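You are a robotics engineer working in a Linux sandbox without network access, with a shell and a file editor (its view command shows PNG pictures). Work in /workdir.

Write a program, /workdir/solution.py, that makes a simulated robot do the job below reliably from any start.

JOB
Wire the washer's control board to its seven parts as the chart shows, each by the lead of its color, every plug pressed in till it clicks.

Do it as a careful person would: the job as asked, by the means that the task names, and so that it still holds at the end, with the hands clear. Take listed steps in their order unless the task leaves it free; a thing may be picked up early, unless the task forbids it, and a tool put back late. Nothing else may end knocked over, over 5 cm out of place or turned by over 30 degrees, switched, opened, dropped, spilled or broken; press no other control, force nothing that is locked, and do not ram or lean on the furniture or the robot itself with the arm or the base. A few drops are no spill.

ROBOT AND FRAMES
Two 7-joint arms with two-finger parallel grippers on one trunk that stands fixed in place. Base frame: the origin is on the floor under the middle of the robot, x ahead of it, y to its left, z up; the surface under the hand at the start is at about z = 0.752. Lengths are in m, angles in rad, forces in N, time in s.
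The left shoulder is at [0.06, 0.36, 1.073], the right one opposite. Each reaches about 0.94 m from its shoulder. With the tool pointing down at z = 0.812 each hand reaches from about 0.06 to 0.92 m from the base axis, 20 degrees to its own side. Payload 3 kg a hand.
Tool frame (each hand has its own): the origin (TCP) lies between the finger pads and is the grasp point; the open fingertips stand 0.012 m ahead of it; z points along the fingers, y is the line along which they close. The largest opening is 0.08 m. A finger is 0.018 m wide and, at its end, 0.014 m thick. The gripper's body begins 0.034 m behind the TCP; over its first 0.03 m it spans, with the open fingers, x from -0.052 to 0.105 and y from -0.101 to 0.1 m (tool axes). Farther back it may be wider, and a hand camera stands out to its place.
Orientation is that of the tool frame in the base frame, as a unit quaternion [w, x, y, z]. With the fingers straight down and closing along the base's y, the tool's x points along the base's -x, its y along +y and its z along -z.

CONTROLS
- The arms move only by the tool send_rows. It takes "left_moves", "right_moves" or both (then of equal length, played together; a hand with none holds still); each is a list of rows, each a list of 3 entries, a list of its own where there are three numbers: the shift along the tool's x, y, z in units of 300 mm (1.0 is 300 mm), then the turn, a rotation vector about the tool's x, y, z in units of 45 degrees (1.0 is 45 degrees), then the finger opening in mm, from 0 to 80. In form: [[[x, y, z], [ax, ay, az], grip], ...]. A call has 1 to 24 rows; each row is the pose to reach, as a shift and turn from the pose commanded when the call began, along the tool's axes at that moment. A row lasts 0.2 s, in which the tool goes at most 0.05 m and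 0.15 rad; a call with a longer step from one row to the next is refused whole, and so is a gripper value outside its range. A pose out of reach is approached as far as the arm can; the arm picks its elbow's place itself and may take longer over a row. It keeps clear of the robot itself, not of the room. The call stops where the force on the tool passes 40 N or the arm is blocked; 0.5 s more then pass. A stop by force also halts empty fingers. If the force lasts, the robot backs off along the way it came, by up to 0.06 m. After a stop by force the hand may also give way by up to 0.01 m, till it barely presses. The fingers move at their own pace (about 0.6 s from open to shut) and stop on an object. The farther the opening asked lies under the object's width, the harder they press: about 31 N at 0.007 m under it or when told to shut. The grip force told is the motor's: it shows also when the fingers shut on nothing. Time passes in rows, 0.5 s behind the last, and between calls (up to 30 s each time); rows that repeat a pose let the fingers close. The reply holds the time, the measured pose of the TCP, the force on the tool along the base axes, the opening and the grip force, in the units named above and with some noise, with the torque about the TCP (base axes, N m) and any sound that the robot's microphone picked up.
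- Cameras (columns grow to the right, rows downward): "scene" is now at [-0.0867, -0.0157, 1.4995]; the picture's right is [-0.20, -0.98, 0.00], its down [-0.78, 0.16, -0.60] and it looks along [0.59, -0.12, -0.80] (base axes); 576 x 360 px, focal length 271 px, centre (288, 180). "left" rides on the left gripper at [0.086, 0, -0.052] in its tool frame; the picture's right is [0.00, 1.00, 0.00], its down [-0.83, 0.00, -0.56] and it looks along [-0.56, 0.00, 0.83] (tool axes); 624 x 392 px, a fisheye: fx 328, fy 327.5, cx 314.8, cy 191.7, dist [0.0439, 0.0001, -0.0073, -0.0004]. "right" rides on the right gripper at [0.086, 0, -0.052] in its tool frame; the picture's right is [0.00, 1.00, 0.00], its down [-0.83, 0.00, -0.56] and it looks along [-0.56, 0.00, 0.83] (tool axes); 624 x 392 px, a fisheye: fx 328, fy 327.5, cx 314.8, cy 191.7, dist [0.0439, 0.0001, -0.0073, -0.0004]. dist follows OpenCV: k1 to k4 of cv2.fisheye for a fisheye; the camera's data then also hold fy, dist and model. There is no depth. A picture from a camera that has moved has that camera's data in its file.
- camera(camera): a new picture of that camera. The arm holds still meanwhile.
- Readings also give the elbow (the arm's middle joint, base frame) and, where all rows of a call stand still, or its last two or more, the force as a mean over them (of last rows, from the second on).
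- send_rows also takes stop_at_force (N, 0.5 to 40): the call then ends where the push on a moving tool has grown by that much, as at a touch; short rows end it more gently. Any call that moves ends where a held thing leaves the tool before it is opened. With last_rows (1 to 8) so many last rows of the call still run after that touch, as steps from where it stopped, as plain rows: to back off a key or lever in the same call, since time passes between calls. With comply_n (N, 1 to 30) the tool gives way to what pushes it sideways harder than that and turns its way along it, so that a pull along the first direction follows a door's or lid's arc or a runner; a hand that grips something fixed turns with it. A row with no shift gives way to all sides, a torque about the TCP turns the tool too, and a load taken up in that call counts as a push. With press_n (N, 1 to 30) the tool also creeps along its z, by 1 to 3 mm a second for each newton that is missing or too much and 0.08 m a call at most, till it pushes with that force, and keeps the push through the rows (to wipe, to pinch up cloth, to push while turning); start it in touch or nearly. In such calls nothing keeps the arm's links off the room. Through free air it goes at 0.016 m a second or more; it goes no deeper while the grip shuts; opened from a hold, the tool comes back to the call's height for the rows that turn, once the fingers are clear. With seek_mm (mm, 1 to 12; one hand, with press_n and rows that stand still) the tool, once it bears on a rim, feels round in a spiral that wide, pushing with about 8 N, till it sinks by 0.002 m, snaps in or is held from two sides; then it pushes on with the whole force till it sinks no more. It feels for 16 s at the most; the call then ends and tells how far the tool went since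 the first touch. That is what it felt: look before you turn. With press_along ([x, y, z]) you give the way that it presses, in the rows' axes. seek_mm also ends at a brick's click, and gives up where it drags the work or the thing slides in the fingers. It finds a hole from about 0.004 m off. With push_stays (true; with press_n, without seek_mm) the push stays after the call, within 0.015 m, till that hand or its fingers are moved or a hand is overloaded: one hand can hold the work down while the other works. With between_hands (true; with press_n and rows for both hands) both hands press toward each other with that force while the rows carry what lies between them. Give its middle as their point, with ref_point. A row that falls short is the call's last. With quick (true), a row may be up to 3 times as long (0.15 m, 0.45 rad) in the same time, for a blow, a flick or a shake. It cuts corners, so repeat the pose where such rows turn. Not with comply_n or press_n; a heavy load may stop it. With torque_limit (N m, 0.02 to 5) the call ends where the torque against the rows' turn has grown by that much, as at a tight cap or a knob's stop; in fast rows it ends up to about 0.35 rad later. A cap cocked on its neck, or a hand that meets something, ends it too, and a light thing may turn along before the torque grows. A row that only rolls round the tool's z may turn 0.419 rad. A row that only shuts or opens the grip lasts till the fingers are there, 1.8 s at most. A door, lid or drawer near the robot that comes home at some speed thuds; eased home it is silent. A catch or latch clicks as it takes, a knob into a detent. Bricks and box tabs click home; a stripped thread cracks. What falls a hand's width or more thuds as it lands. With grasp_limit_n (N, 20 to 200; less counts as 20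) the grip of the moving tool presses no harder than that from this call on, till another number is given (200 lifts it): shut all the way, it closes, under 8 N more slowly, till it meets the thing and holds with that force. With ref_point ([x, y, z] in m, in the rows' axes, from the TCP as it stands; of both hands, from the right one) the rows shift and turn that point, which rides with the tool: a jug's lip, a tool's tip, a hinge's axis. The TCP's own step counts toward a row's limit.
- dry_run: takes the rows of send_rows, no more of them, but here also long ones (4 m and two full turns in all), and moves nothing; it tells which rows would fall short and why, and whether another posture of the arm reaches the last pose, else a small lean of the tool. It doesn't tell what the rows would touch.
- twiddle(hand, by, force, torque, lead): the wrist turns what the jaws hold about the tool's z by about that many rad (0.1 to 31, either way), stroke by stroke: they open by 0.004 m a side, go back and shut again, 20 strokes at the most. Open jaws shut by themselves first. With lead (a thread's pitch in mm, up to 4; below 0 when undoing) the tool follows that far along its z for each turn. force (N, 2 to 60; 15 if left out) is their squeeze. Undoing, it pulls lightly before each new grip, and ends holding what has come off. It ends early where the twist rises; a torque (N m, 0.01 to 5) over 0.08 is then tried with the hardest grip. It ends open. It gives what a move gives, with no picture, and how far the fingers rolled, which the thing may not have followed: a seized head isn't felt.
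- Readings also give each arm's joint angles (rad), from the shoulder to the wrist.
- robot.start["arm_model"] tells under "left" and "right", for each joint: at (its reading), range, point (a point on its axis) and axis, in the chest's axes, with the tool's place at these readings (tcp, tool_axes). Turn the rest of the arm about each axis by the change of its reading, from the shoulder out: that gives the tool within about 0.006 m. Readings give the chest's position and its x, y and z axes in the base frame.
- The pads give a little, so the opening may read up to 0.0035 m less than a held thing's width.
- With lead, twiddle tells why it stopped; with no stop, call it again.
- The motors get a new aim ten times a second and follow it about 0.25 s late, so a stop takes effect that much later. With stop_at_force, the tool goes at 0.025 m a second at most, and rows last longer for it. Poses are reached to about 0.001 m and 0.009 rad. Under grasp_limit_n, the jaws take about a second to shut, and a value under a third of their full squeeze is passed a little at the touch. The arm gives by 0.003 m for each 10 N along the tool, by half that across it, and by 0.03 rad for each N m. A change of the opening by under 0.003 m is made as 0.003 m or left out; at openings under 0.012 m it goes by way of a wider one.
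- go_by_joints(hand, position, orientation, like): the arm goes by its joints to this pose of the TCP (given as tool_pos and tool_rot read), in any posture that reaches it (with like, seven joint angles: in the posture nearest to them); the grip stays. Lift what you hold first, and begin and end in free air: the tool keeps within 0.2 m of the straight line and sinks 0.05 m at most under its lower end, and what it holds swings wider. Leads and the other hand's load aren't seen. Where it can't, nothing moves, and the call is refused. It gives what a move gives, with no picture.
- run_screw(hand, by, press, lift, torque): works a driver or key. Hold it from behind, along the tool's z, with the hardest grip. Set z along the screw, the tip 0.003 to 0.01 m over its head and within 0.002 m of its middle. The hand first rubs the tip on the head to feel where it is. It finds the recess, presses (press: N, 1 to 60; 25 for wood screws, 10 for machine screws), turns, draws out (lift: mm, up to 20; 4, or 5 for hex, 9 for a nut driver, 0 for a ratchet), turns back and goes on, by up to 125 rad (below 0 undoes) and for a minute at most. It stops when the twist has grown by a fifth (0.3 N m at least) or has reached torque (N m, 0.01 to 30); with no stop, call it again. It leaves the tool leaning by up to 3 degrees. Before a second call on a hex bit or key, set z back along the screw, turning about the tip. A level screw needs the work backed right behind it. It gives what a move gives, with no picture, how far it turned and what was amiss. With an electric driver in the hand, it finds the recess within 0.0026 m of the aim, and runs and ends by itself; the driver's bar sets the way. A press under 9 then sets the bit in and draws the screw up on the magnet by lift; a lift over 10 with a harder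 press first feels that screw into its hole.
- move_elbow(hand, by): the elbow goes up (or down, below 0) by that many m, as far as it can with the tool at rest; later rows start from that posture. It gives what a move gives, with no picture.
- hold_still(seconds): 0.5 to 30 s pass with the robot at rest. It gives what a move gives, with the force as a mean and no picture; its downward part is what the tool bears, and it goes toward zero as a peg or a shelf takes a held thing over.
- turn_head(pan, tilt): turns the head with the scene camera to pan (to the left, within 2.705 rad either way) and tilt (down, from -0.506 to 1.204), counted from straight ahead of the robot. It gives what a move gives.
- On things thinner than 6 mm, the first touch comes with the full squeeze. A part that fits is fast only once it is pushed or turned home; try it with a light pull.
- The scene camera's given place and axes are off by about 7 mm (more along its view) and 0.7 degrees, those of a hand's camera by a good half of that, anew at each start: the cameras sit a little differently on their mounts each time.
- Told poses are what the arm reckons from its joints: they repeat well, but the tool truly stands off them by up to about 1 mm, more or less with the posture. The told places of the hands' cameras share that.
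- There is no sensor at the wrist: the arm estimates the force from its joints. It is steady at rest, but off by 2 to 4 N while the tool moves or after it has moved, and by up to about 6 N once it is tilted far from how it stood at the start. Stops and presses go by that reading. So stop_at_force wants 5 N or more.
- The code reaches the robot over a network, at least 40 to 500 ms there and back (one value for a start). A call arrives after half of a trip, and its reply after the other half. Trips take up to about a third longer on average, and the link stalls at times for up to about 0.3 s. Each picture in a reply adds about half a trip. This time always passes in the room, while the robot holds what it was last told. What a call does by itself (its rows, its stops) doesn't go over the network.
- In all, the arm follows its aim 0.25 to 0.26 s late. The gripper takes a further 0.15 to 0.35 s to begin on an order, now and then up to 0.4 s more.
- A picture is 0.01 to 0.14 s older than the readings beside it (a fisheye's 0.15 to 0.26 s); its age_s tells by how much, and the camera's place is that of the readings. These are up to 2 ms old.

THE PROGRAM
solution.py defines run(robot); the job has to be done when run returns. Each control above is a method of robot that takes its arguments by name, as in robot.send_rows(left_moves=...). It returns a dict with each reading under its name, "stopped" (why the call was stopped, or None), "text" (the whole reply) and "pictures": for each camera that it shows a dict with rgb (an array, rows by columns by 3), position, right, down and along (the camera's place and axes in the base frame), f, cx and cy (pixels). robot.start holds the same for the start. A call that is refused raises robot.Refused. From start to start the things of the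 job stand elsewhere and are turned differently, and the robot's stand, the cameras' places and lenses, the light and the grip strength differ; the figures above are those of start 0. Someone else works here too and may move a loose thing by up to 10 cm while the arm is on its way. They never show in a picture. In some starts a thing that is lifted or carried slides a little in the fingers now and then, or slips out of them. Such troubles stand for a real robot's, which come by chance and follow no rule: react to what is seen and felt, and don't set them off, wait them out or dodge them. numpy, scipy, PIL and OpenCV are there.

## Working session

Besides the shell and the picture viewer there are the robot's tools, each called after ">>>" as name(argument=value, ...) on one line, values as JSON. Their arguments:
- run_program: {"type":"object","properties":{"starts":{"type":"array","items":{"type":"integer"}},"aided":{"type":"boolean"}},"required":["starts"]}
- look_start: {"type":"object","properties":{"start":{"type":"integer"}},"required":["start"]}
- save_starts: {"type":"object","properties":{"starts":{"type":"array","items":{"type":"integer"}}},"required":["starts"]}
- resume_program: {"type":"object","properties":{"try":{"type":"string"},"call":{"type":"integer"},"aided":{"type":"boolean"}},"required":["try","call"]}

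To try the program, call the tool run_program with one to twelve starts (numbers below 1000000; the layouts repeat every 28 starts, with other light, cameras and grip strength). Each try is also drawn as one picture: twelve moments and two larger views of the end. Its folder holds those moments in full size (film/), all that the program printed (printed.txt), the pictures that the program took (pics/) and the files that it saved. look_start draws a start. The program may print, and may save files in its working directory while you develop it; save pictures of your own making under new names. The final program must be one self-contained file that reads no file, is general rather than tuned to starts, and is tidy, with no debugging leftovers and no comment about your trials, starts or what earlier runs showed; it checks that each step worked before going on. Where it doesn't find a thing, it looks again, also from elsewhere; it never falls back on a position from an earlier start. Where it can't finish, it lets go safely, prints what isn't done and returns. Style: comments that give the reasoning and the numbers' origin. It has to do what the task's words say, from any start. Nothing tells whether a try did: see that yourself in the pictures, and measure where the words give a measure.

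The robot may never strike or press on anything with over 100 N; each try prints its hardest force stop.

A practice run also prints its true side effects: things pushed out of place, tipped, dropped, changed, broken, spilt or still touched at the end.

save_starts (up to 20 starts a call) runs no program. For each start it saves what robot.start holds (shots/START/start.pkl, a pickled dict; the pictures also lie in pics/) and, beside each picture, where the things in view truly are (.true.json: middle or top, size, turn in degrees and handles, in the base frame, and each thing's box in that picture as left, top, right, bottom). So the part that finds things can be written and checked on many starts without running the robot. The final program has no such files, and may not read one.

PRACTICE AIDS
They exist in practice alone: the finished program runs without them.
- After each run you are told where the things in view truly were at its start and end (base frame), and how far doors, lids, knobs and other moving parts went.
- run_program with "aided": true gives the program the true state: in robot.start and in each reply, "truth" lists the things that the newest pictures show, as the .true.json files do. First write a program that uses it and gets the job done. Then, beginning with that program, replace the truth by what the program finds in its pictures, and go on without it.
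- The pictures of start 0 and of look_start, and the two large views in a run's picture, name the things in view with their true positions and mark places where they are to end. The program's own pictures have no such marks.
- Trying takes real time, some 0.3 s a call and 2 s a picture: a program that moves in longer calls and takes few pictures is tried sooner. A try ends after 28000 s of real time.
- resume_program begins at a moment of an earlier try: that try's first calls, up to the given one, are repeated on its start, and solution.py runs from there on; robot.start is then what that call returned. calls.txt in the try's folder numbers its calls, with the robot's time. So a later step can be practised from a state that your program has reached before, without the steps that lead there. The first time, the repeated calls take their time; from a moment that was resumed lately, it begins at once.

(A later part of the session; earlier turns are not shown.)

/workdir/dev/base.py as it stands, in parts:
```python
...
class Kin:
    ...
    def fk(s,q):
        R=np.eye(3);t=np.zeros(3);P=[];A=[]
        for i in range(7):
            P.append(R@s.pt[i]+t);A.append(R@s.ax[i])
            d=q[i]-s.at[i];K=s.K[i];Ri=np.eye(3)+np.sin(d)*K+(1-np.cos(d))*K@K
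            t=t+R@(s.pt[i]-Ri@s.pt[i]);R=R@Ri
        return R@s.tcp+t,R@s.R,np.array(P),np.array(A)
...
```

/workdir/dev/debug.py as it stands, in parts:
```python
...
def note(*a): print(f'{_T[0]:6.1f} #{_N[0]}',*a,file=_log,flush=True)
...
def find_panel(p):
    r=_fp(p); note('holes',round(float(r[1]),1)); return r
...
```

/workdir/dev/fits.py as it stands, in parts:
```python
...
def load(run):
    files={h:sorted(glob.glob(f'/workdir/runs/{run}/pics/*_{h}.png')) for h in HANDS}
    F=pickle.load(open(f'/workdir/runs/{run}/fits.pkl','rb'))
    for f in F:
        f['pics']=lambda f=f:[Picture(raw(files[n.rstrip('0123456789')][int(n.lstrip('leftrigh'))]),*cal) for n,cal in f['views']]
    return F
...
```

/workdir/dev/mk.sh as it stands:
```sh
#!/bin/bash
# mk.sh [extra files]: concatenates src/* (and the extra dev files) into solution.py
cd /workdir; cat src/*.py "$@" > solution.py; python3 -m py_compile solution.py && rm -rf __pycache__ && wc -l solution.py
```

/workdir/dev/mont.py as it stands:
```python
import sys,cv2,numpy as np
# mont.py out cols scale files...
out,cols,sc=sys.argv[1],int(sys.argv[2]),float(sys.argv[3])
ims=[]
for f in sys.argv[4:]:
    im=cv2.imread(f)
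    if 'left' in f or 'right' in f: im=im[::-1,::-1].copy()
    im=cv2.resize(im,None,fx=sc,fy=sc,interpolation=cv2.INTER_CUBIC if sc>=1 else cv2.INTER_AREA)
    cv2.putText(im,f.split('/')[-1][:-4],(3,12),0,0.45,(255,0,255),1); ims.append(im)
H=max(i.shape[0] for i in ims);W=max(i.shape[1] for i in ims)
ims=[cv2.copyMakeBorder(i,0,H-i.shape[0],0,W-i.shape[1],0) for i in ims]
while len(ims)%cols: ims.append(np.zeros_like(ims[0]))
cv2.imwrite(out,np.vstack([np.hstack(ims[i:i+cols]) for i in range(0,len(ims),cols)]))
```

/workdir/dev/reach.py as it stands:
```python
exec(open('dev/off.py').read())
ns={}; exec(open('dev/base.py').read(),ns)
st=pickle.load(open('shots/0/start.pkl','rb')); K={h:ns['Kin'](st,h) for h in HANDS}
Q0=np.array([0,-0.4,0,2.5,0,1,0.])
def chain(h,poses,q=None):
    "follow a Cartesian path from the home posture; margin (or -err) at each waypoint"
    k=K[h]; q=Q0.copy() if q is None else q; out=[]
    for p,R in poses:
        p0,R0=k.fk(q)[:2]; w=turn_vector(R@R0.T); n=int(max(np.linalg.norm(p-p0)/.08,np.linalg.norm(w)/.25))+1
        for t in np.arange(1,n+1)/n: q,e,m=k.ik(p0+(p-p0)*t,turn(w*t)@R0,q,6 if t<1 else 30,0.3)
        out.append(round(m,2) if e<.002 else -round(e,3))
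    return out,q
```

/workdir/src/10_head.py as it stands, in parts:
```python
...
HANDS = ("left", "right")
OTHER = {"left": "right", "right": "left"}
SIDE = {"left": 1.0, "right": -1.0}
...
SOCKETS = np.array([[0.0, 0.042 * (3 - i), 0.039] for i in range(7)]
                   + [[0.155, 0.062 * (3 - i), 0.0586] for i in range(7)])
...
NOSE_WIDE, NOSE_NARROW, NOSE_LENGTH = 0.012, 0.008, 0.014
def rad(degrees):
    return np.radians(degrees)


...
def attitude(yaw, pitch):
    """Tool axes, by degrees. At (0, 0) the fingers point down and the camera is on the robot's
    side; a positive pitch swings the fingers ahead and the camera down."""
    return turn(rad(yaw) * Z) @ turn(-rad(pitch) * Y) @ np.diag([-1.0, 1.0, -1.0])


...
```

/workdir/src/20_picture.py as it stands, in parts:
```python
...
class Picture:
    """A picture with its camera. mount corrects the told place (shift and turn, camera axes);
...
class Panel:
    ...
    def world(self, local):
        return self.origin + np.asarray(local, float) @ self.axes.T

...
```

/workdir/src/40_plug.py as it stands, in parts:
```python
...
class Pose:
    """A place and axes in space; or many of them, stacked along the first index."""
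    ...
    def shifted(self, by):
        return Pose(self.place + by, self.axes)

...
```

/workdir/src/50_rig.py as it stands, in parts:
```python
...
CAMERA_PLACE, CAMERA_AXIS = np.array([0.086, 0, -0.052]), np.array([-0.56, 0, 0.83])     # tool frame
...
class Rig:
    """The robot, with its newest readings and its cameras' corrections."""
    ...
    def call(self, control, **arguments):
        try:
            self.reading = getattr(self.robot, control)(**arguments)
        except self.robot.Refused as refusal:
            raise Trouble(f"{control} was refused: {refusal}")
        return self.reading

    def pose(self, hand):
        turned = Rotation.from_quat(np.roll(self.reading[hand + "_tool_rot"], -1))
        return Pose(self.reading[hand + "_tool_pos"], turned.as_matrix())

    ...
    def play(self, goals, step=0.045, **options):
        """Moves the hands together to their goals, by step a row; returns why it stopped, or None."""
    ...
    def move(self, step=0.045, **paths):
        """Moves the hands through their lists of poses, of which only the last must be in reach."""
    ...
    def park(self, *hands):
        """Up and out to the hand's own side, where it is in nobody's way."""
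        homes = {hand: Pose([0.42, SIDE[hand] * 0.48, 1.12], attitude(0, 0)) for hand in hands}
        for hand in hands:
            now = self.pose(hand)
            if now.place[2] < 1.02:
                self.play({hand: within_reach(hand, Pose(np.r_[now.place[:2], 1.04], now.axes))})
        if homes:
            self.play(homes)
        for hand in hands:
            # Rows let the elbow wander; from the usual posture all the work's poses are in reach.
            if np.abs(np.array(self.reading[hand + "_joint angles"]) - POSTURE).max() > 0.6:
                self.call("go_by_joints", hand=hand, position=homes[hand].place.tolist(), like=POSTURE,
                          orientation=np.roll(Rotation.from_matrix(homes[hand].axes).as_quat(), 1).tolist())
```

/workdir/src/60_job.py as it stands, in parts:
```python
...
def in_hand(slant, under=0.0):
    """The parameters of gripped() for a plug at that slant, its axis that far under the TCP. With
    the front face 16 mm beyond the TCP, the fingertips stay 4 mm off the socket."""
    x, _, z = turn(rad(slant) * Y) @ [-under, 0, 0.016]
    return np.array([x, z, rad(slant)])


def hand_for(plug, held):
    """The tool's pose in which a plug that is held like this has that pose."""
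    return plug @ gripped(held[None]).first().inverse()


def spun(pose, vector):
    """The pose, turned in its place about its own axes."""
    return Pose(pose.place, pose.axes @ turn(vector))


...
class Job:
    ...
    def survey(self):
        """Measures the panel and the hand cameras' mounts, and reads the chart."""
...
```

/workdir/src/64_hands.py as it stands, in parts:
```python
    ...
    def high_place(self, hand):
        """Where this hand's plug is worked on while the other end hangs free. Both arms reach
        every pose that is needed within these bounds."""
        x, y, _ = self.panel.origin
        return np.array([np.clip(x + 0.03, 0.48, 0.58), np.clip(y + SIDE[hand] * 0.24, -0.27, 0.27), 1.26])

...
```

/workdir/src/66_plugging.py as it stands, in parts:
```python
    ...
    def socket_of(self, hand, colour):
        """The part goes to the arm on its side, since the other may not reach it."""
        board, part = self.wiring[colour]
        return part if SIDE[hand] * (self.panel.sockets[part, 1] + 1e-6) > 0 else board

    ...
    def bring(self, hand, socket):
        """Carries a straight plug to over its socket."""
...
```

```bash
cd /workdir; cat > dev/tr.sh <<'E'
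#!/bin/bash
# tr.sh RUN [n]: troubles per start
for d in /workdir/runs/$1_start*; do echo "== ${d##*start}"; grep -E "TROUBLE|ELBOW|thud|pop|stopped: [^N].*(force|block)|step_back|lay_down|unplug|let_hang|shed" $d/log.txt | grep -v "in pick" | sed -e 's/  */ /g' -e 's/TROUBLE in //' | cut -c1-${3:-130} | awk '{k=$0; sub(/^ *[0-9.]+ #[0-9]+ +/,"",k); if(k!=last) print; last=k}' | head -${2:-12}; done
E
chmod +x dev/tr.sh; dev/tr.sh 018 14
```

```text
== 130
 163.1 #96 send_rows ['l', 'r'] stopped: stopped in row 11 (left hand): the held thing left the tool heard: thud [-0. 2. 1.] [ 2. 
 163.1 #96 insert : stopped in row 11 (left hand): the held thing left the tool; the commanded pose is now the measured one
 651.2 #351 send_rows ['l'] stopped: stopped in row 13 (left hand): the arm was blocked (forearm on something outside) heard: None
 652.4 #352 go_by_joints [] stopped: stopped (left hand): the arm was blocked (forearm on something outside) heard: None [-0. -1. 
 691.5 #367 go_by_joints [] stopped: stopped (left hand): the arm was blocked heard: None [ 0. -1. -0.] [2. 1. 1.] ['the left fore
 692.5 #368 send_rows ['l'] stopped: stopped in row 2 (left hand): the arm was blocked heard: None [-0. 0. -0.] [2. 1. 1.] ['the l
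 822.8 #445 go_by_joints [] stopped: stopped (left hand): the arm was blocked heard: None [-0. 0. -0.] [ 4. -0. 2.] ['the left for
 859.5 #460 go_by_joints [] stopped: stopped (left hand): the arm was blocked heard: None [ 0. -2. 1.] [ 3. -0. 0.] ['the left for
 867.0 #463 send_rows ['l'] stopped: stopped in row 8 (left hand): the arm was blocked heard: None [-0. -1. 0.] [ 2. -0. 0.] ['the
1231.1 #655 send_rows ['l', 'r'] stopped: stopped in row 12 (left hand): the arm was blocked (forearm on something outside) heard:
== 231
 957.2 #482 insert : the right hand fell short by 0.391 m and 1.33 rad
 962.0 #485 insert : the right hand fell short by 0.322 m and 1.10 rad
 966.1 #488 insert : the right hand fell short by 0.271 m and 0.89 rad
 970.2 #491 insert : the right hand fell short by 0.237 m and 0.73 rad
 973.6 #494 insert : the right hand fell short by 0.219 m and 0.65 rad
 973.6 #494 step_back red
 973.6 #494 let_hang right
 975.7 #496 let_hang : the right hand fell short by 0.169 m and 0.77 rad
 975.7 #496 step_back : the right hand fell short by 0.169 m and 0.77 rad
 979.0 #499 insert : the right hand fell short by 0.203 m and 0.68 rad
 982.6 #502 insert : the right hand fell short by 0.197 m and 0.64 rad
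 986.0 #505 send_rows ['r', 'l'] stopped: stopped in row 2 (right hand): the force on the tool passed its limit at 57 N (the readi
 986.0 #505 insert : stopped in row 2 (right hand): the force on the tool passed its limit at 57 N (the readings are from after th
 989.5 #508 send_rows ['r', 'l'] stopped: stopped in row 2 (left hand): the force on the tool passed its limit at 68 N (the readin
== 28
 141.5 #94 insert : stopped in row 5 (right hand): the held thing left the tool; the commanded pose is now the measured one
 271.1 #166 send_rows ['l'] stopped: stopped in row 7 (left hand): the force on the tool passed its limit at 40 N (the readings ar
1068.5 #629 send_rows ['l', 'r'] stopped: stopped in row 11 (left hand): the arm was blocked heard: None [-0. -1. 1.] [1. 0. 0.] [
== 29
 142.2 #94 send_rows ['l', 'r'] stopped: stopped in row 3 (right hand): the held thing left the tool heard: thud [-1. 2. 1.] [ 2. 
 142.2 #94 insert : stopped in row 3 (right hand): the held thing left the tool; the commanded pose is now the measured one
 165.6 #111 catch : the hanging plug was missed
 673.7 #417 send_rows ['l', 'r'] stopped: stopped in row 11 (right hand): the held thing left the tool heard: thud [-2. 2. -0.] [0
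 673.7 #417 insert : stopped in row 11 (right hand): the held thing left the tool; the commanded pose is now the measured one
 947.3 #570 insert : the plug did not click
== 348
 369.8 #219 go_by_joints [] stopped: stopped (left hand): the arm was blocked heard: None [-0. 1. -0.] [-0. -1. -2.] ['the left fo
 403.5 #234 go_by_joints [] stopped: stopped (left hand): the arm was blocked (forearm on something outside) heard: None [-1. 3. -
 404.4 #235 send_rows ['l'] stopped: stopped in row 2 (left hand): the arm was blocked heard: None [-0. 3. 1.] [-2. 1. -1.] ['the 
 408.9 #237 send_rows ['l'] stopped: stopped in row 2 (left hand): the arm was blocked heard: None [-0. 1. 0.] [-2. 1. -1.] ['the 
 688.8 #403 straighten : the nose was missed
 835.3 #495 catch : the hanging plug was missed
1120.6 #657 take : something lies in the fingers' way
== 433
 277.5 #152 take : something lies in the fingers' way
 605.5 #334 go_by_joints [] stopped: stopped (left hand): the arm was blocked heard: None [1. 1. 0.] [-1. -1. 6.] ['the left forea
 635.6 #347 send_rows ['r'] stopped: stopped in row 4 (right hand): the force on the tool passed its limit at 46 N (the readings a
 635.6 #347 insert : the plug did not click
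 664.4 #363 send_rows ['l', 'r'] stopped: stopped in row 8 (left hand): the arm was blocked heard: None [0. 1. 1.] [-0. 1. 1.] ['t
== 525
 314.6 #191 insert : stopped in row 11 (right hand): the held thing left the tool; the commanded pose is now the measured one
 338.5 #208 catch : the hanging plug was missed
 388.3 #236 send_rows ['r', 'l'] stopped: stopped in row 4 (left hand): the arm was blocked (upper arm on something outside) heard
 388.3 #236 straighten : stopped in row 4 (left hand): the arm was blocked (upper arm on something outside); the commanded pose is
 389.2 #237 send_rows ['r', 'l'] stopped: stopped in row 2 (left hand): the arm was blocked heard: None [ 3. -2. -1.] [ 1. 0. -0.]
 389.2 #237 straighten : stopped in row 2 (left hand): the arm was blocked; the commanded pose is now the measured one
 390.2 #238 send_rows ['l'] stopped: stopped in row 2 (left hand): the arm was blocked (upper arm on something outside) heard: Non
 392.5 #239 send_rows ['l'] stopped: stopped in row 9 (left hand): the arm was blocked heard: None [ 1. 1. -0.] [ 0. -2. -1.] ['th
== 624
== 750
1190.8 #679 straighten : the left hand fell short by 0.021 m and 0.31 rad
1191.9 #680 straighten : the left hand fell short by 0.020 m and 0.25 rad
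1197.7 #683 straighten : the left hand fell short by 0.017 m and 0.20 rad
1199.1 #684 straighten : the left hand fell short by 0.015 m and 0.16 rad
1202.9 #686 straighten : the left hand fell short by 0.014 m and 0.14 rad
1202.9 #686 step_back black
1213.9 #691 send_rows ['l'] stopped: None heard: thud [-3. 1. -0.] [0. 0. 0.] []
1213.9 #691 unplug right black
1235.0 #699 send_rows ['r'] stopped: None heard: pop [ 0. 1. -2.] [-1. -0. 1.] []
1325.9 #748 straighten : the left hand fell short by 0.022 m and 0.30 rad
1326.9 #749 straighten : the left hand fell short by 0.019 m and 0.25 rad
1334.6 #753 straighten : the left hand fell short by 0.018 m and 0.21 rad
1336.6 #754 straighten : the left hand fell short by 0.016 m and 0.17 rad
1340.8 #756 straighten : the left hand fell short by 0.015 m and 0.14 rad
== 847
 495.2 #297 insert : the plug did not click
 524.4 #309 let_hang left
 572.3 #340 catch : the hanging plug cannot be reached
 714.7 #409 insert : the plug did not click
 714.7 #409 step_back orange
 726.1 #414 unplug right orange
 732.3 #416 send_rows ['l', 'r'] stopped: None heard: thud [-1. 0. 1.] [-1. 1. -1.] []
 749.9 #423 send_rows ['r'] stopped: None heard: pop [ 0. -1. -0.] [-2. 0. -2.] []
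 754.3 #424 unplug : the right hand fell short by 0.010 m and 0.01 rad
```

```bash
cd /workdir && grep -n -B3 -A3 "651.2 #351 .*send" runs/018_start130/log.txt | cut -c1-420; grep -h "blocked" runs/018_start*/log.txt | sed -e 's/.*\] \[\([^0-9 -].*\)/\1/' | sort | uniq -c | cut -c1-250; for s in 130 348 433 525 28; do grep -A1 "blocked" runs/018_start$s/log.txt | grep "play left" | cut -c1-200 | head -5; done
```

```text
110- 639.9 #344    shut right 16.0
111- 641.1 #345    shut right 16.0
112- 646.6 #349 insert right green
113: 651.2 #351    send_rows ['l'] stopped: stopped in row 13 (left hand): the arm was blocked (forearm on something outside) heard: None [ 1. -2.  0.] [4. 0. 1.] ['the left forearm leant on something, up to 28 N', 'stops so far: 1']
114- 651.2 #351    play left miss [ 1.1 -7.  -0.4] [-0.018 -0.006  0.   ] [1.4, -1.8, 0.4] [-2.445, 0.86, 2.342, 2.454, -0.567, 1.393, 0.213] stopped in row 13 (left hand): the arm was blocked (forearm 
115- 652.4 #352    go_by_joints [] stopped: stopped (left hand): the arm was blocked (forearm on something outside) heard: None [-0. -1.  0.] [4. 0. 1.] ['the left forearm leant on something, up to 28 N', 'stops so far: 2']
116- 671.6 #360    send_rows ['r'] stopped: stopped in row 4 (right hand): TOUCH heard: None [ 1. -0.  1.] [ 4. -2.  2.] ['the left forearm leant on something, up to 22 N', 'stops so far: 2']
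      1  388.3 #236    play left miss [ -3.  -10.1  -3.4] [0.068 0.003 0.   ] [3.4, 0.1, -0.9] [-1.087, 1.368, 1.442, 2.29, 0.435, 0.417, -0.419] stopped in row 4 (left hand): the arm was blocked (upper arm
      1  388.3 #236    play right miss [ 0.2 -7.7 -4.8] [-0.011 -0.087  0.096] [1.7, -0.4, -0.8] [0.991, 0.131, -0.766, 2.215, 0.976, 0.92, 1.025] stopped in row 4 (left hand): the arm was blocked (upper arm
      1  388.3 #236  TROUBLE in straighten : stopped in row 4 (left hand): the arm was blocked (upper arm on something outside); the commanded pose is now the measured one
      1  389.2 #237    play left miss [ -2.9 -10.3  -3.5] [ 0.065  0.003 -0.003] [3.0, -1.7, -0.6] [-1.087, 1.37, 1.44, 2.286, 0.433, 0.424, -0.421] stopped in row 2 (left hand): the arm was blocked; the comma
      1  389.2 #237    play right miss [ 0.  -6.3 -4.1] [-0.011 -0.073  0.09 ] [0.8, 0.1, -0.3] [0.988, 0.133, -0.763, 2.211, 0.97, 0.929, 1.044] stopped in row 2 (left hand): the arm was blocked; the comma
      1  389.2 #237  TROUBLE in straighten : stopped in row 2 (left hand): the arm was blocked; the commanded pose is now the measured one
      1  390.2 #238    play left miss [ -1.1  -0.5 -38.5] [ 0.001 -0.001  0.001] [2.5, -1.6, 0.1] [-1.091, 1.361, 1.454, 2.292, 0.438, 0.421, -0.41] stopped in row 2 (left hand): the arm was blocked (upper arm
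      1  392.5 #239    play left miss [  59.6 -150.4  -45.4] [-0.57  -0.006  0.   ] [1.4, 0.6, -0.5] [-2.162, 0.709, 2.119, 2.501, -0.024, 1.007, 0.082] stopped in row 9 (left hand): the arm was blocked; the comma
      1  404.4 #235    play left miss [-169.3  243.5   51.4] [-0.036 -0.29  -0.145] [-0.2, 3.3, 1.0] [-2.388, 0.852, 2.314, 2.416, -0.576, 1.456, 0.086] stopped in row 2 (left hand): the arm was blocked; the comma
      1  408.9 #237    play left miss [-232.4  171.6  216.6] [-0.034 -0.259 -0.141] [-0.1, 0.9, 0.3] [-2.44, 0.803, 2.34, 2.419, -0.536, 1.422, 0.047] stopped in row 2 (left hand): the arm was blocked; the comma
      1  651.2 #351    play left miss [ 1.1 -7.  -0.4] [-0.018 -0.006  0.   ] [1.4, -1.8, 0.4] [-2.445, 0.86, 2.342, 2.454, -0.567, 1.393, 0.213] stopped in row 13 (left hand): the arm was blocked (forearm 
      1  664.4 #363    play left miss [ 2.8 -4.6 -3.4] [ 0.018  0.016 -0.048] [0.2, 0.7, 1.3] [-2.424, 0.843, 2.334, 2.443, -0.595, 1.41, 0.18] stopped in row 8 (left hand): the arm was blocked; the comma
      1  664.4 #363    play right miss [177.1 237.5 -60.3] [-0.005  0.     2.336] [-0.3, 0.8, 1.1] [0.656, 0.019, -0.442, 2.077, 0.009, 1.044, -2.124] stopped in row 8 (left hand): the arm was blocked; the comma
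      1  692.5 #368    play left miss [-103.5  250.7   50.3] [ 0.001 -0.434 -0.004] [-0.5, 0.2, -0.2] [-2.44, 0.85, 2.334, 2.438, -0.585, 1.407, 0.204] stopped in row 2 (left hand): the arm was blocked; the comma
      1  867.0 #463    play left miss [  8.6 -16.7  -2.9] [-0.002  0.026 -0.004] [-0.2, -0.6, 0.1] [-2.436, 0.792, 2.354, 2.433, -0.534, 1.388, 0.209] stopped in row 8 (left hand): the arm was blocked; the comma
      1 'the left forearm leant on something, up to 11 N', 'stops so far: 5']
      1 'the left forearm leant on something, up to 123 N', 'hardest press of base, trunk or arm so far: 120 N', 'stops so far: 8']
      1 'the left forearm leant on something, up to 15 N', 'stops so far: 1']
      1 'the left forearm leant on something, up to 17 N', 'stops so far: 2']
      1 'the left forearm leant on something, up to 18 N', 'stops so far: 3']
      1 'the left forearm leant on something, up to 21 N', 'stops so far: 1']
      1 'the left forearm leant on something, up to 22 N', 'stops so far: 3']
      1 'the left forearm leant on something, up to 27 N', 'stops so far: 4']
      1 'the left forearm leant on something, up to 28 N', 'stops so far: 1']
      1 'the left forearm leant on something, up to 28 N', 'stops so far: 2']
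      1 'the left forearm leant on something, up to 28 N', 'stops so far: 2, the hardest at 40 N']
      1 'the left forearm leant on something, up to 28 N', 'stops so far: 4']
      1 'the left forearm leant on something, up to 29 N', 'stops so far: 3, the hardest at 46 N']
      1 'the left forearm leant on something, up to 35 N', 'hardest press of base, trunk or arm so far: 33 N', 'stops so far: 6']
      1 'the left forearm leant on something, up to 40 N', 'hardest press of base, trunk or arm so far: 33 N', 'stops so far: 7']
      1 'the left forearm leant on something, up to 53 N', 'hardest press of base, trunk or arm so far: 33 N', 'stops so far: 4']
      1 'the left upper arm leant on something, up to 29 N', 'hardest press of base, trunk or arm so far: 33 N', 'stops so far: 3']
      1 'the left upper arm leant on something, up to 36 N', 'hardest press of base, trunk or arm so far: 33 N', 'stops so far: 2']
      1 'the left upper arm leant on something, up to 44 N', 'stops so far: 1']
      1 1068.5 #629    play left miss [  6.4 -71.5 -14.4] [-0.006  0.    -0.006] [-0.2, -0.7, 1.1] [0.808, -0.85, -0.77, 2.508, -0.559, 1.354, 0.363] stopped in row 11 (left hand): the arm was blocked; the comm
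      1 1068.5 #629    play right miss [0.6 0.1 0.3] [ 0.002  0.    -0.002] [1.4, 0.4, 0.3] [-0.571, -0.571, 0.215, 2.484, 0.124, 1.222, -0.431] stopped in row 11 (left hand): the arm was blocked; the comm
      1 1231.1 #655    play left miss [  4.2 -50.5 -11.4] [ 0.006  0.006 -0.006] [0.2, -1.3, 0.0] [0.719, -0.813, -0.74, 2.498, -0.532, 1.349, 0.284] stopped in row 12 (left hand): the arm was blocked (forearm 
      1 1231.1 #655    play right miss [-0.2 -0.5  0.3] [ 0.004 -0.002  0.002] [1.7, -0.8, 0.5] [-0.377, -0.559, 0.045, 2.487, 0.03, 1.211, -0.351] stopped in row 12 (left hand): the arm was blocked (forearm 
 651.2 #351    play left miss [ 1.1 -7.  -0.4] [-0.018 -0.006  0.   ] [1.4, -1.8, 0.4] [-2.445, 0.86, 2.342, 2.454, -0.567, 1.393, 0.213] stopped in row 13 (left hand): the arm was blocked (forearm 
 692.5 #368    play left miss [-103.5  250.7   50.3] [ 0.001 -0.434 -0.004] [-0.5, 0.2, -0.2] [-2.44, 0.85, 2.334, 2.438, -0.585, 1.407, 0.204] stopped in row 2 (left hand): the arm was blocked; the c
 867.0 #463    play left miss [  8.6 -16.7  -2.9] [-0.002  0.026 -0.004] [-0.2, -0.6, 0.1] [-2.436, 0.792, 2.354, 2.433, -0.534, 1.388, 0.209] stopped in row 8 (left hand): the arm was blocked; the co
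1231.1 #655    play left miss [  4.2 -50.5 -11.4] [ 0.006  0.006 -0.006] [0.2, -1.3, 0.0] [0.719, -0.813, -0.74, 2.498, -0.532, 1.349, 0.284] stopped in row 12 (left hand): the arm was blocked (forear
 404.4 #235    play left miss [-169.3  243.5   51.4] [-0.036 -0.29  -0.145] [-0.2, 3.3, 1.0] [-2.388, 0.852, 2.314, 2.416, -0.576, 1.456, 0.086] stopped in row 2 (left hand): the arm was blocked; the 
 408.9 #237    play left miss [-232.4  171.6  216.6] [-0.034 -0.259 -0.141] [-0.1, 0.9, 0.3] [-2.44, 0.803, 2.34, 2.419, -0.536, 1.422, 0.047] stopped in row 2 (left hand): the arm was blocked; the co
 664.4 #363    play left miss [ 2.8 -4.6 -3.4] [ 0.018  0.016 -0.048] [0.2, 0.7, 1.3] [-2.424, 0.843, 2.334, 2.443, -0.595, 1.41, 0.18] stopped in row 8 (left hand): the arm was blocked; the comma
 388.3 #236    play left miss [ -3.  -10.1  -3.4] [0.068 0.003 0.   ] [3.4, 0.1, -0.9] [-1.087, 1.368, 1.442, 2.29, 0.435, 0.417, -0.419] stopped in row 4 (left hand): the arm was blocked (upper arm
 389.2 #237    play left miss [ -2.9 -10.3  -3.5] [ 0.065  0.003 -0.003] [3.0, -1.7, -0.6] [-1.087, 1.37, 1.44, 2.286, 0.433, 0.424, -0.421] stopped in row 2 (left hand): the arm was blocked; the comm
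 390.2 #238    play left miss [ -1.1  -0.5 -38.5] [ 0.001 -0.001  0.001] [2.5, -1.6, 0.1] [-1.091, 1.361, 1.454, 2.292, 0.438, 0.421, -0.41] stopped in row 2 (left hand): the arm was blocked (upper ar
 392.5 #239    play left miss [  59.6 -150.4  -45.4] [-0.57  -0.006  0.   ] [1.4, 0.6, -0.5] [-2.162, 0.709, 2.119, 2.501, -0.024, 1.007, 0.082] stopped in row 9 (left hand): the arm was blocked; the 
1068.5 #629    play left miss [  6.4 -71.5 -14.4] [-0.006  0.    -0.006] [-0.2, -0.7, 1.1] [0.808, -0.85, -0.77, 2.508, -0.559, 1.354, 0.363] stopped in row 11 (left hand): the arm was blocked; the co
```

```bash
cd /workdir && cat > /tmp/t.py <<'E'
exec(open('dev/reach.py').read())
for s,q in ((130,[-2.445, 0.86, 2.342, 2.454, -0.567, 1.393, 0.213]),(130,[0.719, -0.813, -0.74, 2.498, -0.532, 1.349, 0.284]),(348,[-2.388, 0.852, 2.314, 2.416, -0.576, 1.456, 0.086]),(433,[-2.424, 0.843, 2.334, 2.443, -0.595, 1.41, 0.18]),(525,[-1.087, 1.368, 1.442, 2.29, 0.435, 0.417, -0.419]),(525,[-2.162, 0.709, 2.119, 2.501, -0.024, 1.007, 0.082]),(28,[0.808, -0.85, -0.77, 2.508, -0.559, 1.354, 0.363])):
    p,R,P,A=K['left'].fk(np.array(q)); S=pickle.load(open(f'runs/018_start{s}/survey.pkl','rb'))
    print(s,'panel',S['panel'][:2].round(2),'elbow',P[3].round(3),'axis',A[3].round(2),'wrist',P[4].round(3),'tcp',p.round(3))
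import collections
c=collections.Counter()
for s in range(28):
    T=json.load(open(f'shots/{s}/pics/000_scene.true.json'))
    if s==0: print([ (t['name'],t.get('centre',t.get('top')),t.get('size')) for t in T['things'] if 'plug' not in t['name'] and 'lead' not in t['name']])
    stt=pickle.load(open(f'shots/{s}/start.pkl','rb')); pn,_=find_panel(Picture(stt['pictures']['scene']))
    print(s,(np.round(pn.values[:2]*20)/20).tolist(),end='; ')
E
python3 /tmp/t.py; python3 dev/mont.py v/a.png 4 0.55 shots/{0,4,7,10,11,14,23,27}/pics/000_scene.png
```

```text
130 panel [ 0.46 -0.1 ] elbow [-0.057  0.535  1.323] axis [ 0.09  0.83 -0.54] wrist [0.334 0.496 1.326] tcp [0.421 0.473 1.12 ]
130 panel [ 0.46 -0.1 ] elbow [-0.044  0.525  1.335] axis [ 0.14  0.86 -0.49] wrist [0.341 0.454 1.316] tcp [0.424 0.43  1.109]
348 panel [ 0.56 -0.1 ] elbow [-0.045  0.542  1.323] axis [ 0.11  0.83 -0.55] wrist [0.345 0.496 1.331] tcp [0.421 0.473 1.121]
433 panel [ 0.5 -0.1] elbow [-0.05   0.535  1.326] axis [ 0.09  0.84 -0.54] wrist [0.34  0.492 1.326] tcp [0.423 0.476 1.117]
525 panel [ 0.51 -0.1 ] elbow [0.278 0.598 1.126] axis [-0.02  0.24 -0.97] wrist [0.496 0.282 1.045] tcp [0.576 0.078 0.995]
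525 panel [ 0.51 -0.1 ] elbow [0.022 0.543 1.341] axis [ 0.07  0.83 -0.56] wrist [0.391 0.447 1.245] tcp [0.48  0.329 1.075]
28 panel [ 0.46 -0.1 ] elbow [-0.035  0.543  1.326] axis [ 0.2   0.83 -0.52] wrist [0.344 0.442 1.313] tcp [0.426 0.409 1.106]
[]
0 [0.5, -0.1]; 1 [0.55, -0.0]; 2 [0.5, -0.05]; 3 [0.4, -0.05]; 4 [0.35, 0.05]; 5 [0.45, -0.0]; 6 [0.45, -0.0]; 7 [0.65, 0.0]; 8 [0.55, -0.05]; 9 [0.5, -0.1]; 10 [0.4, 0.0]; 11 [0.55, -0.1]; 12 [0.55, -0.1]; 13 [0.5, -0.1]; 14 [0.4, -0.1]; 15 [0.55, -0.05]; 16 [0.5, -0.1]; 17 [0.45, -0.1]; 18 [0.45, -0.1]; 19 [0.5, -0.1]; 20 [0.4, -0.0]; 21 [0.5, -0.1]; 22 [0.6, -0.1]; 23 [0.4, -0.05]; 24 [0.4, -0.15]; 25 [0.45, 0.0]; 26 [0.55, 0.0]; 27 [0.4, -0.15]; 
```

View /workdir/v/a.png

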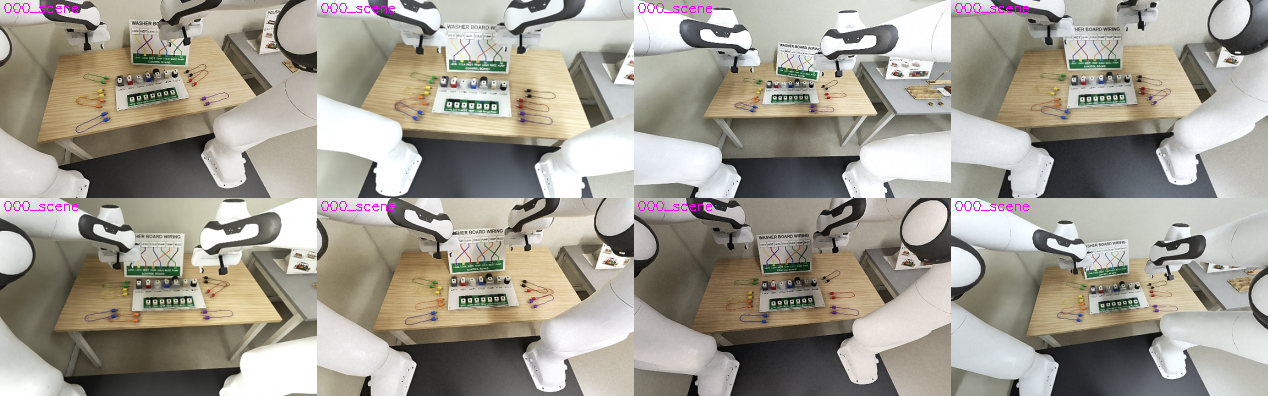

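```bash
cd /workdir; grep -B9 -A0 "957.2 #482  TROUBLE" runs/018_start231/log.txt | cut -c1-220; echo; grep -B5 "1190.8 #679  TROUBLE" runs/018_start750/log.txt | cut -c1-220; echo; grep -B3 -A1 "271.1 #166    send" runs/018_start28/log.txt | cut -c1-260; grep -B6 -A1 "635.6 #347    send" runs/018_start433/log.txt | cut -c1-260
```

```text
 945.3 #475    fit catch ['left48', 'left49', 'left50'] 0.87 start [ 0.5768 -0.2112  0.9872  2.0199 -0.0846 -0.033 ] -> [ 0.5755 -0.2102  0.9874  2.0434 -0.0465  0.0095]
 951.7 #479    shut left 16.1
 951.7 #479 insert right red
 953.2 #480    play right miss [  0.3  -0.3 106.9] [-0.    -0.003 -0.   ] [0.5, 0.7, -1.9] [-0.272, -0.106, 0.469, 1.831, 0.049, 1.403, -1.382] the right hand fell short by 0.107 m and 0.00 rad
 953.2 #480    play left miss [  -4.6 -107.7  -20.8] [-0.354 -0.085  0.359] [-2.9, 2.6, -1.4] [0.253, 0.911, 0.84, 1.133, 2.723, -0.572, -3.482] the right hand fell short by 0.107 m and 0.00 rad
 954.4 #481    play right miss [ -23.3 -258.7  198.4] [-0.002  0.002  1.442] [0.5, 0.3, -0.4] [-0.255, -0.082, 0.503, 1.85, 0.038, 1.365, -1.203] the right hand fell short by 0.327 m and 1.44 rad
 954.4 #481    play left miss [-101.1 -376.6    0.2] [-0.346 -0.091  0.348] [-2.6, 3.3, -0.5] [0.243, 0.876, 0.78, 1.159, 2.841, -0.562, -3.583] the right hand fell short by 0.327 m and 1.44 rad
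 957.2 #482    play right miss [ -21.3 -239.   308.9] [0.    0.    1.328] [-0.6, 0.5, -1.6] [0.646, -0.051, -0.337, 1.887, -0.016, 1.302, -1.016] the right hand fell short by 0.391 m and 1.33 rad
 957.2 #482    play left miss [ -98.9 -366.2   79. ] [-0.338 -0.092  0.338] [-1.7, 3.2, -0.5] [0.209, 0.873, 0.799, 1.182, 2.836, -0.567, -3.601] the right hand fell short by 0.391 m and 1.33 rad
 957.2 #482  TROUBLE in insert : the right hand fell short by 0.391 m and 1.33 rad

1176.2 #674    play right miss [-0.4 -0.6 10. ] [ 0.004  0.002 -0.   ]
1179.5 #675    send_rows ['r'] stopped: stopped in row 8 (right hand): SANK heard: snap [-1.  2. -4.] [-1.  1.  2.] ['the right tool went since the first touch: [0.0, -0.0001, -0.009]']
1183.3 #677 straighten left black [ 0.6806 -0.3159  1.0178]
1190.8 #679    play left miss [ -1.4  18.6 -10.4] [ 0.02  -0.188 -0.241] [-1.9, 3.0, -1.7] [0.719, 1.197, -0.042, 0.489, 0.588, 1.073, 1.792] the left hand fell short by 0.021 m and 0.31 rad
1190.8 #679    play right miss [ 6.  17.9 -4.6] [-0.123 -0.241  0.011] [-2.6, 0.6, -1.0] [-0.564, 0.803, 0.031, 1.344, 1.133, 1.929, -0.925] the left hand fell short by 0.021 m and 0.31 rad
1190.8 #679  TROUBLE in straighten : the left hand fell short by 0.021 m and 0.31 rad

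 261.0 #160 pick left blue [0.4031 0.1998 5.0002] [0.006  0.0166 0.7854]
 261.0 #160 take left blue [0.4031 0.1998 5.0002]
 266.7 #163    fit take ['left24'] 0.86 start [0.4031 0.1998 5.0002] -> [0.4032 0.1998 5.0083]
 271.1 #166    send_rows ['l'] stopped: stopped in row 7 (left hand): the force on the tool passed its limit at 40 N (the readings are from after the stop) heard: None [-1.  2.  3.] [ 1.  0. -0.] ['stops so far: 1, the hardest at 40 N']
 271.1 #166    play left miss [ 0.5 -0.1  0.1] [-0.002 -0.002 -0.   ] [-1.2, 2.0, 3.2] [0.216, 0.377, 0.031, 2.656, 2.019, 0.724, 0.127] stopped in row 7 (left hand): the force on the tool passed i
 605.5 #334    go_by_joints [] stopped: stopped (left hand): the arm was blocked heard: None [1. 1. 0.] [-1. -1.  6.] ['the left forearm leant on something, up to 15 N', 'stops so far: 1']
 623.4 #342    send_rows ['r'] stopped: stopped in row 4 (right hand): TOUCH heard: None [1. 0. 0.] [0. 2. 1.] ['the left forearm leant on something, up to 14 N', 'stops so far: 1']
 623.4 #342    play right miss [ 0.2 -0.3 15. ] [-0.002  0.002 -0.006]
 629.1 #343    send_rows ['r'] stopped: stopped in row 8 (right hand): SANK heard: None [1. 0. 0.] [ 2. -0. -0.] ['the right tool went since the first touch: [-0.0018, 0.0007, -0.0061]', 'the left forearm leant on something, up to 18 N', 'stops so far: 1']
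 631.5 #344    send_rows ['r'] stopped: None heard: None [1. 0. 0.] [-8. -5. 28.] ['the left forearm leant on something, up to 20 N', 'stops so far: 1']
 633.8 #345    send_rows ['r'] stopped: None heard: None [1. 0. 0.] [ 4. -1.  1.] ['the left forearm leant on something, up to 16 N', 'stops so far: 1']
 635.6 #347    send_rows ['r'] stopped: stopped in row 4 (right hand): the force on the tool passed its limit at 46 N (the readings are from after the stop) heard: None [1. 1. 0.] [2. 2. 0.] ['the left forearm leant on something, up to 41 N', 'stops so far: 2,
 635.6 #347    play right miss [ -0.4   0.1 -27. ] [-0.     0.002  0.002] [2.2, 1.9, 0.5] [0.648, 0.63, -0.342, 1.892, 0.344, 0.675, -3.051] stopped in row 4 (right hand): the force on the tool passed 
```

```bash
cd /workdir && cat >> dev/debug.py <<'E'
_call2=Rig.call; _Q=[]
def _c2(self,control,**k):
    import sys
    q0={h:self.reading[h+'_joint angles'] for h in HANDS}; p0={h:(self.pose(h).place,self.pose(h).axes) for h in HANDS}
    r=_call2(self,control,**k)
    f=sys._getframe(1); names=[]
    while f: names.append(f.f_code.co_name); f=f.f_back
    _Q.append(dict(n=_N[0],control=control,k=k,q0=q0,p0=p0,q1={h:r[h+'_joint angles'] for h in HANDS},elbow={h:r[h+'_elbow'] for h in HANDS},stopped=r['stopped'],who=[n for n in names if n[0]!='_' and n!='g'][:5],text=r['text'] if control!='send_rows' or 'short' in r['text'] else ''))
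    if len(_Q)%20==0 or control!='send_rows': _pickle.dump(_Q,open('calls.pkl','wb'))
    return r
Rig.call=_c2
E
cat > dev/e10.py <<'E'
def run(robot):
    job=Job(robot); job.survey(); rig=job.rig
    # the choreography in the air, without leads
    def elbows(tag):
        for h in HANDS:
            a=rig.reading[h+'_elbow'],rig.reading[h+'_joint angles']
            r=rig.call('move_elbow',hand=h,by=0.2); note('elbow',tag,h,a,'->',r[h+'_elbow'],r[h+'_joint angles'])
    for k,(hand,colour) in enumerate((('left','green'),('right','red'),('right','black'))):
      try:
        side=SIDE[hand]; vise=OTHER[hand]
        rig.move(**{hand:[Pose(job.panel.world([.1,side*.33,.15]),attitude(side*90,-45)),Pose(job.panel.world([.1,side*.38,.46]),attitude(side*60,-10))]})
        def straighten(hand,tip,held):
            side=SIDE[hand]; vise=OTHER[hand]
            plug = Pose(tip + side * (NOSE_LENGTH + 0.002) * Y, attitude(side * 90, -90)); level = Pose(tip, attitude(-side * 90, -90))
            upright, back = spun(level, -side * rad(90) * Z), -side * Y
            rig.move(0.035, **{hand: [hand_for(plug, held)], vise: [upright.shifted(0.2 * back)]})
            if k==1: elbows('a')
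            rig.move(**{vise:[upright]}); rig.move(**{hand: [hand_for(plug, in_hand(0))], vise: [level if k else upright]})
            if k==1: elbows('b')
            rig.move(**{vise: [upright.shifted(0.045 * back), upright.shifted(0.16 * back)]})
        top=job.high_place(hand); straighten(hand,top,in_hand(45))
        s=-side; guess=top+[0,s*.02,-.28]; wait = Pose(guess + [-0.03, s * 0.26, 0.1], attitude(-s * 50, 40))
        rig.move(0.035, **{hand: [Pose(top, attitude(side*90, 0)), Pose(top, attitude(s*90, 0))], vise: [wait, wait]})
        if k==1: elbows('c')
        for yaw in (50,90): rig.play({vise:Pose(guess-attitude(-s*yaw,45)@(CAMERA_PLACE+.2*CAMERA_AXIS),attitude(-s*yaw,45))})
        rig.move(**{vise:[Pose(guess,attitude(-s*70,52))]})
        if k==1: elbows('d')
        job.held={hand:in_hand(0),vise:in_hand(52)}; job.bring(hand,job.socket_of(hand,colour)); job.held={}
        if k==1: elbows('e')
        rig.move(**{hand:[rig.pose(hand).shifted(Z*.1)]})
        _, v, height = SOCKETS[job.socket_of(hand, colour)]
        straighten(vise,job.panel.world([0.075, v - s * 0.03, height + 0.22]),in_hand(52))
        job.bring(vise,job.socket_of(vise,colour))
      except Trouble as t: note('TROUBLE',t)
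      rig.park(*HANDS)
    note(robot.dry_run(left_moves=[[[0,0,0.3],[0,0,0],40],[[-3,0,0.3],[0,0,0],40]])['text'])
    _pickle.dump(_Q,open('calls.pkl','wb'))
E
sed -i 's/SIDE\[hand\] \* 0.48, 1.12/SIDE[hand] * 0.36, 1.12/' src/50_rig.py; dev/mk.sh dev/debug.py dev/e10.py
```

```text
1204 solution.py
```

>>> run_program(starts=[7,4])

```text
start 7: the program ran to its end; ended at 321 s after 148 calls; force stops 0; side effects: none; picture: runs/019_start7/film.png
truly, at the start (base frame, m): yellow lead middle [0.73, 0.367, 0.743]; yellow plug middle [0.69, 0.271, 0.748], turned -100.0 degrees; yellow plug middle [0.732, 0.263, 0.748], turned -98.0 degrees; red lead middle [0.651, -0.404, 0.743]; red plug middle [0.619, -0.305, 0.748], turned -86.0 degrees; red plug middle [0.661, -0.3, 0.748], turned -87.0 degrees; purple lead middle [0.507, -0.261, 0.743]; purple plug middle [0.489, -0.159, 0.748], turned -92.0 degrees; purple plug middle [0.531, -0.16, 0.748], turned -89.0 degrees; blue lead middle [0.549, 0.376, 0.745]; blue plug middle [0.498, 0.285, 0.748], turned -103.0 degrees; blue plug middle [0.535, 0.274, 0.748], turned -107.0 degrees; green lead middle [0.869, 0.384, 0.743]; green plug middle [0.816, 0.295, 0.748], turned -108.0 degrees; green plug middle [0.856, 0.281, 0.748], turned -112.0 degrees; orange lead middle [0.575, 0.369, 0.745]
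truly, at the end (base frame, m): yellow lead middle [0.73, 0.367, 0.743]; yellow plug middle [0.69, 0.271, 0.748], turned -100.0 degrees; yellow plug middle [0.732, 0.263, 0.748], turned -98.0 degrees; red lead middle [0.651, -0.404, 0.743]; red plug middle [0.619, -0.305, 0.748], turned -86.0 degrees; red plug middle [0.661, -0.3, 0.748], turned -87.0 degrees; purple lead middle [0.507, -0.261, 0.743]; purple plug middle [0.489, -0.159, 0.748], turned -92.0 degrees; purple plug middle [0.531, -0.16, 0.748], turned -89.0 degrees; blue lead middle [0.549, 0.376, 0.745]; blue plug middle [0.498, 0.285, 0.748], turned -103.0 degrees; blue plug middle [0.535, 0.274, 0.748], turned -107.0 degrees; green lead middle [0.869, 0.384, 0.743]; green plug middle [0.816, 0.295, 0.748], turned -108.0 degrees; green plug middle [0.856, 0.281, 0.748], turned -112.0 degrees; orange lead middle [0.575, 0.369, 0.745]

start 4: the program ran to its end; ended at 346 s after 150 calls; force stops 0; side effects: none; picture: runs/019_start4/film.png
truly, at the start (base frame, m): yellow lead middle [0.461, 0.43, 0.743]; yellow plug middle [0.442, 0.328, 0.748], turned -88.0 degrees; yellow plug middle [0.484, 0.329, 0.748], turned -86.0 degrees; red lead middle [0.39, -0.33, 0.743]; red plug middle [0.386, -0.226, 0.748], turned -101.0 degrees; red plug middle [0.427, -0.232, 0.748], turned -103.0 degrees; purple lead middle [0.309, -0.33, 0.743]; purple plug middle [0.295, -0.228, 0.748], turned -94.0 degrees; purple plug middle [0.337, -0.23, 0.748], turned -91.0 degrees; blue lead middle [0.324, 0.434, 0.744]; blue plug middle [0.265, 0.35, 0.748], turned -146.0 degrees; blue plug middle [0.303, 0.332, 0.748], turned -129.0 degrees; green lead middle [0.58, 0.415, 0.743]; green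 plug middle [0.532, 0.323, 0.748], turned -104.0 degrees; green plug middle [0.573, 0.311, 0.748], turned -108.0 degrees; orange lead middle [0.367, 0.438, 0.744]
truly, at the end (base frame, m): yellow lead middle [0.461, 0.43, 0.743]; yellow plug middle [0.442, 0.328, 0.748], turned -88.0 degrees; yellow plug middle [0.484, 0.329, 0.748], turned -86.0 degrees; red lead middle [0.39, -0.33, 0.743]; red plug middle [0.386, -0.226, 0.748], turned -101.0 degrees; red plug middle [0.427, -0.232, 0.748], turned -103.0 degrees; purple lead middle [0.309, -0.33, 0.743]; purple plug middle [0.295, -0.228, 0.748], turned -94.0 degrees; purple plug middle [0.337, -0.23, 0.748], turned -91.0 degrees; blue lead middle [0.324, 0.434, 0.744]; blue plug middle [0.265, 0.35, 0.748], turned -146.0 degrees; blue plug middle [0.303, 0.332, 0.748], turned -129.0 degrees; green lead middle [0.58, 0.415, 0.743]; green plug middle [0.532, 0.323, 0.748], turned -104.0 degrees; green plug middle [0.573, 0.311, 0.748], turned -108.0 degrees; orange lead middle [0.367, 0.438, 0.744]
```

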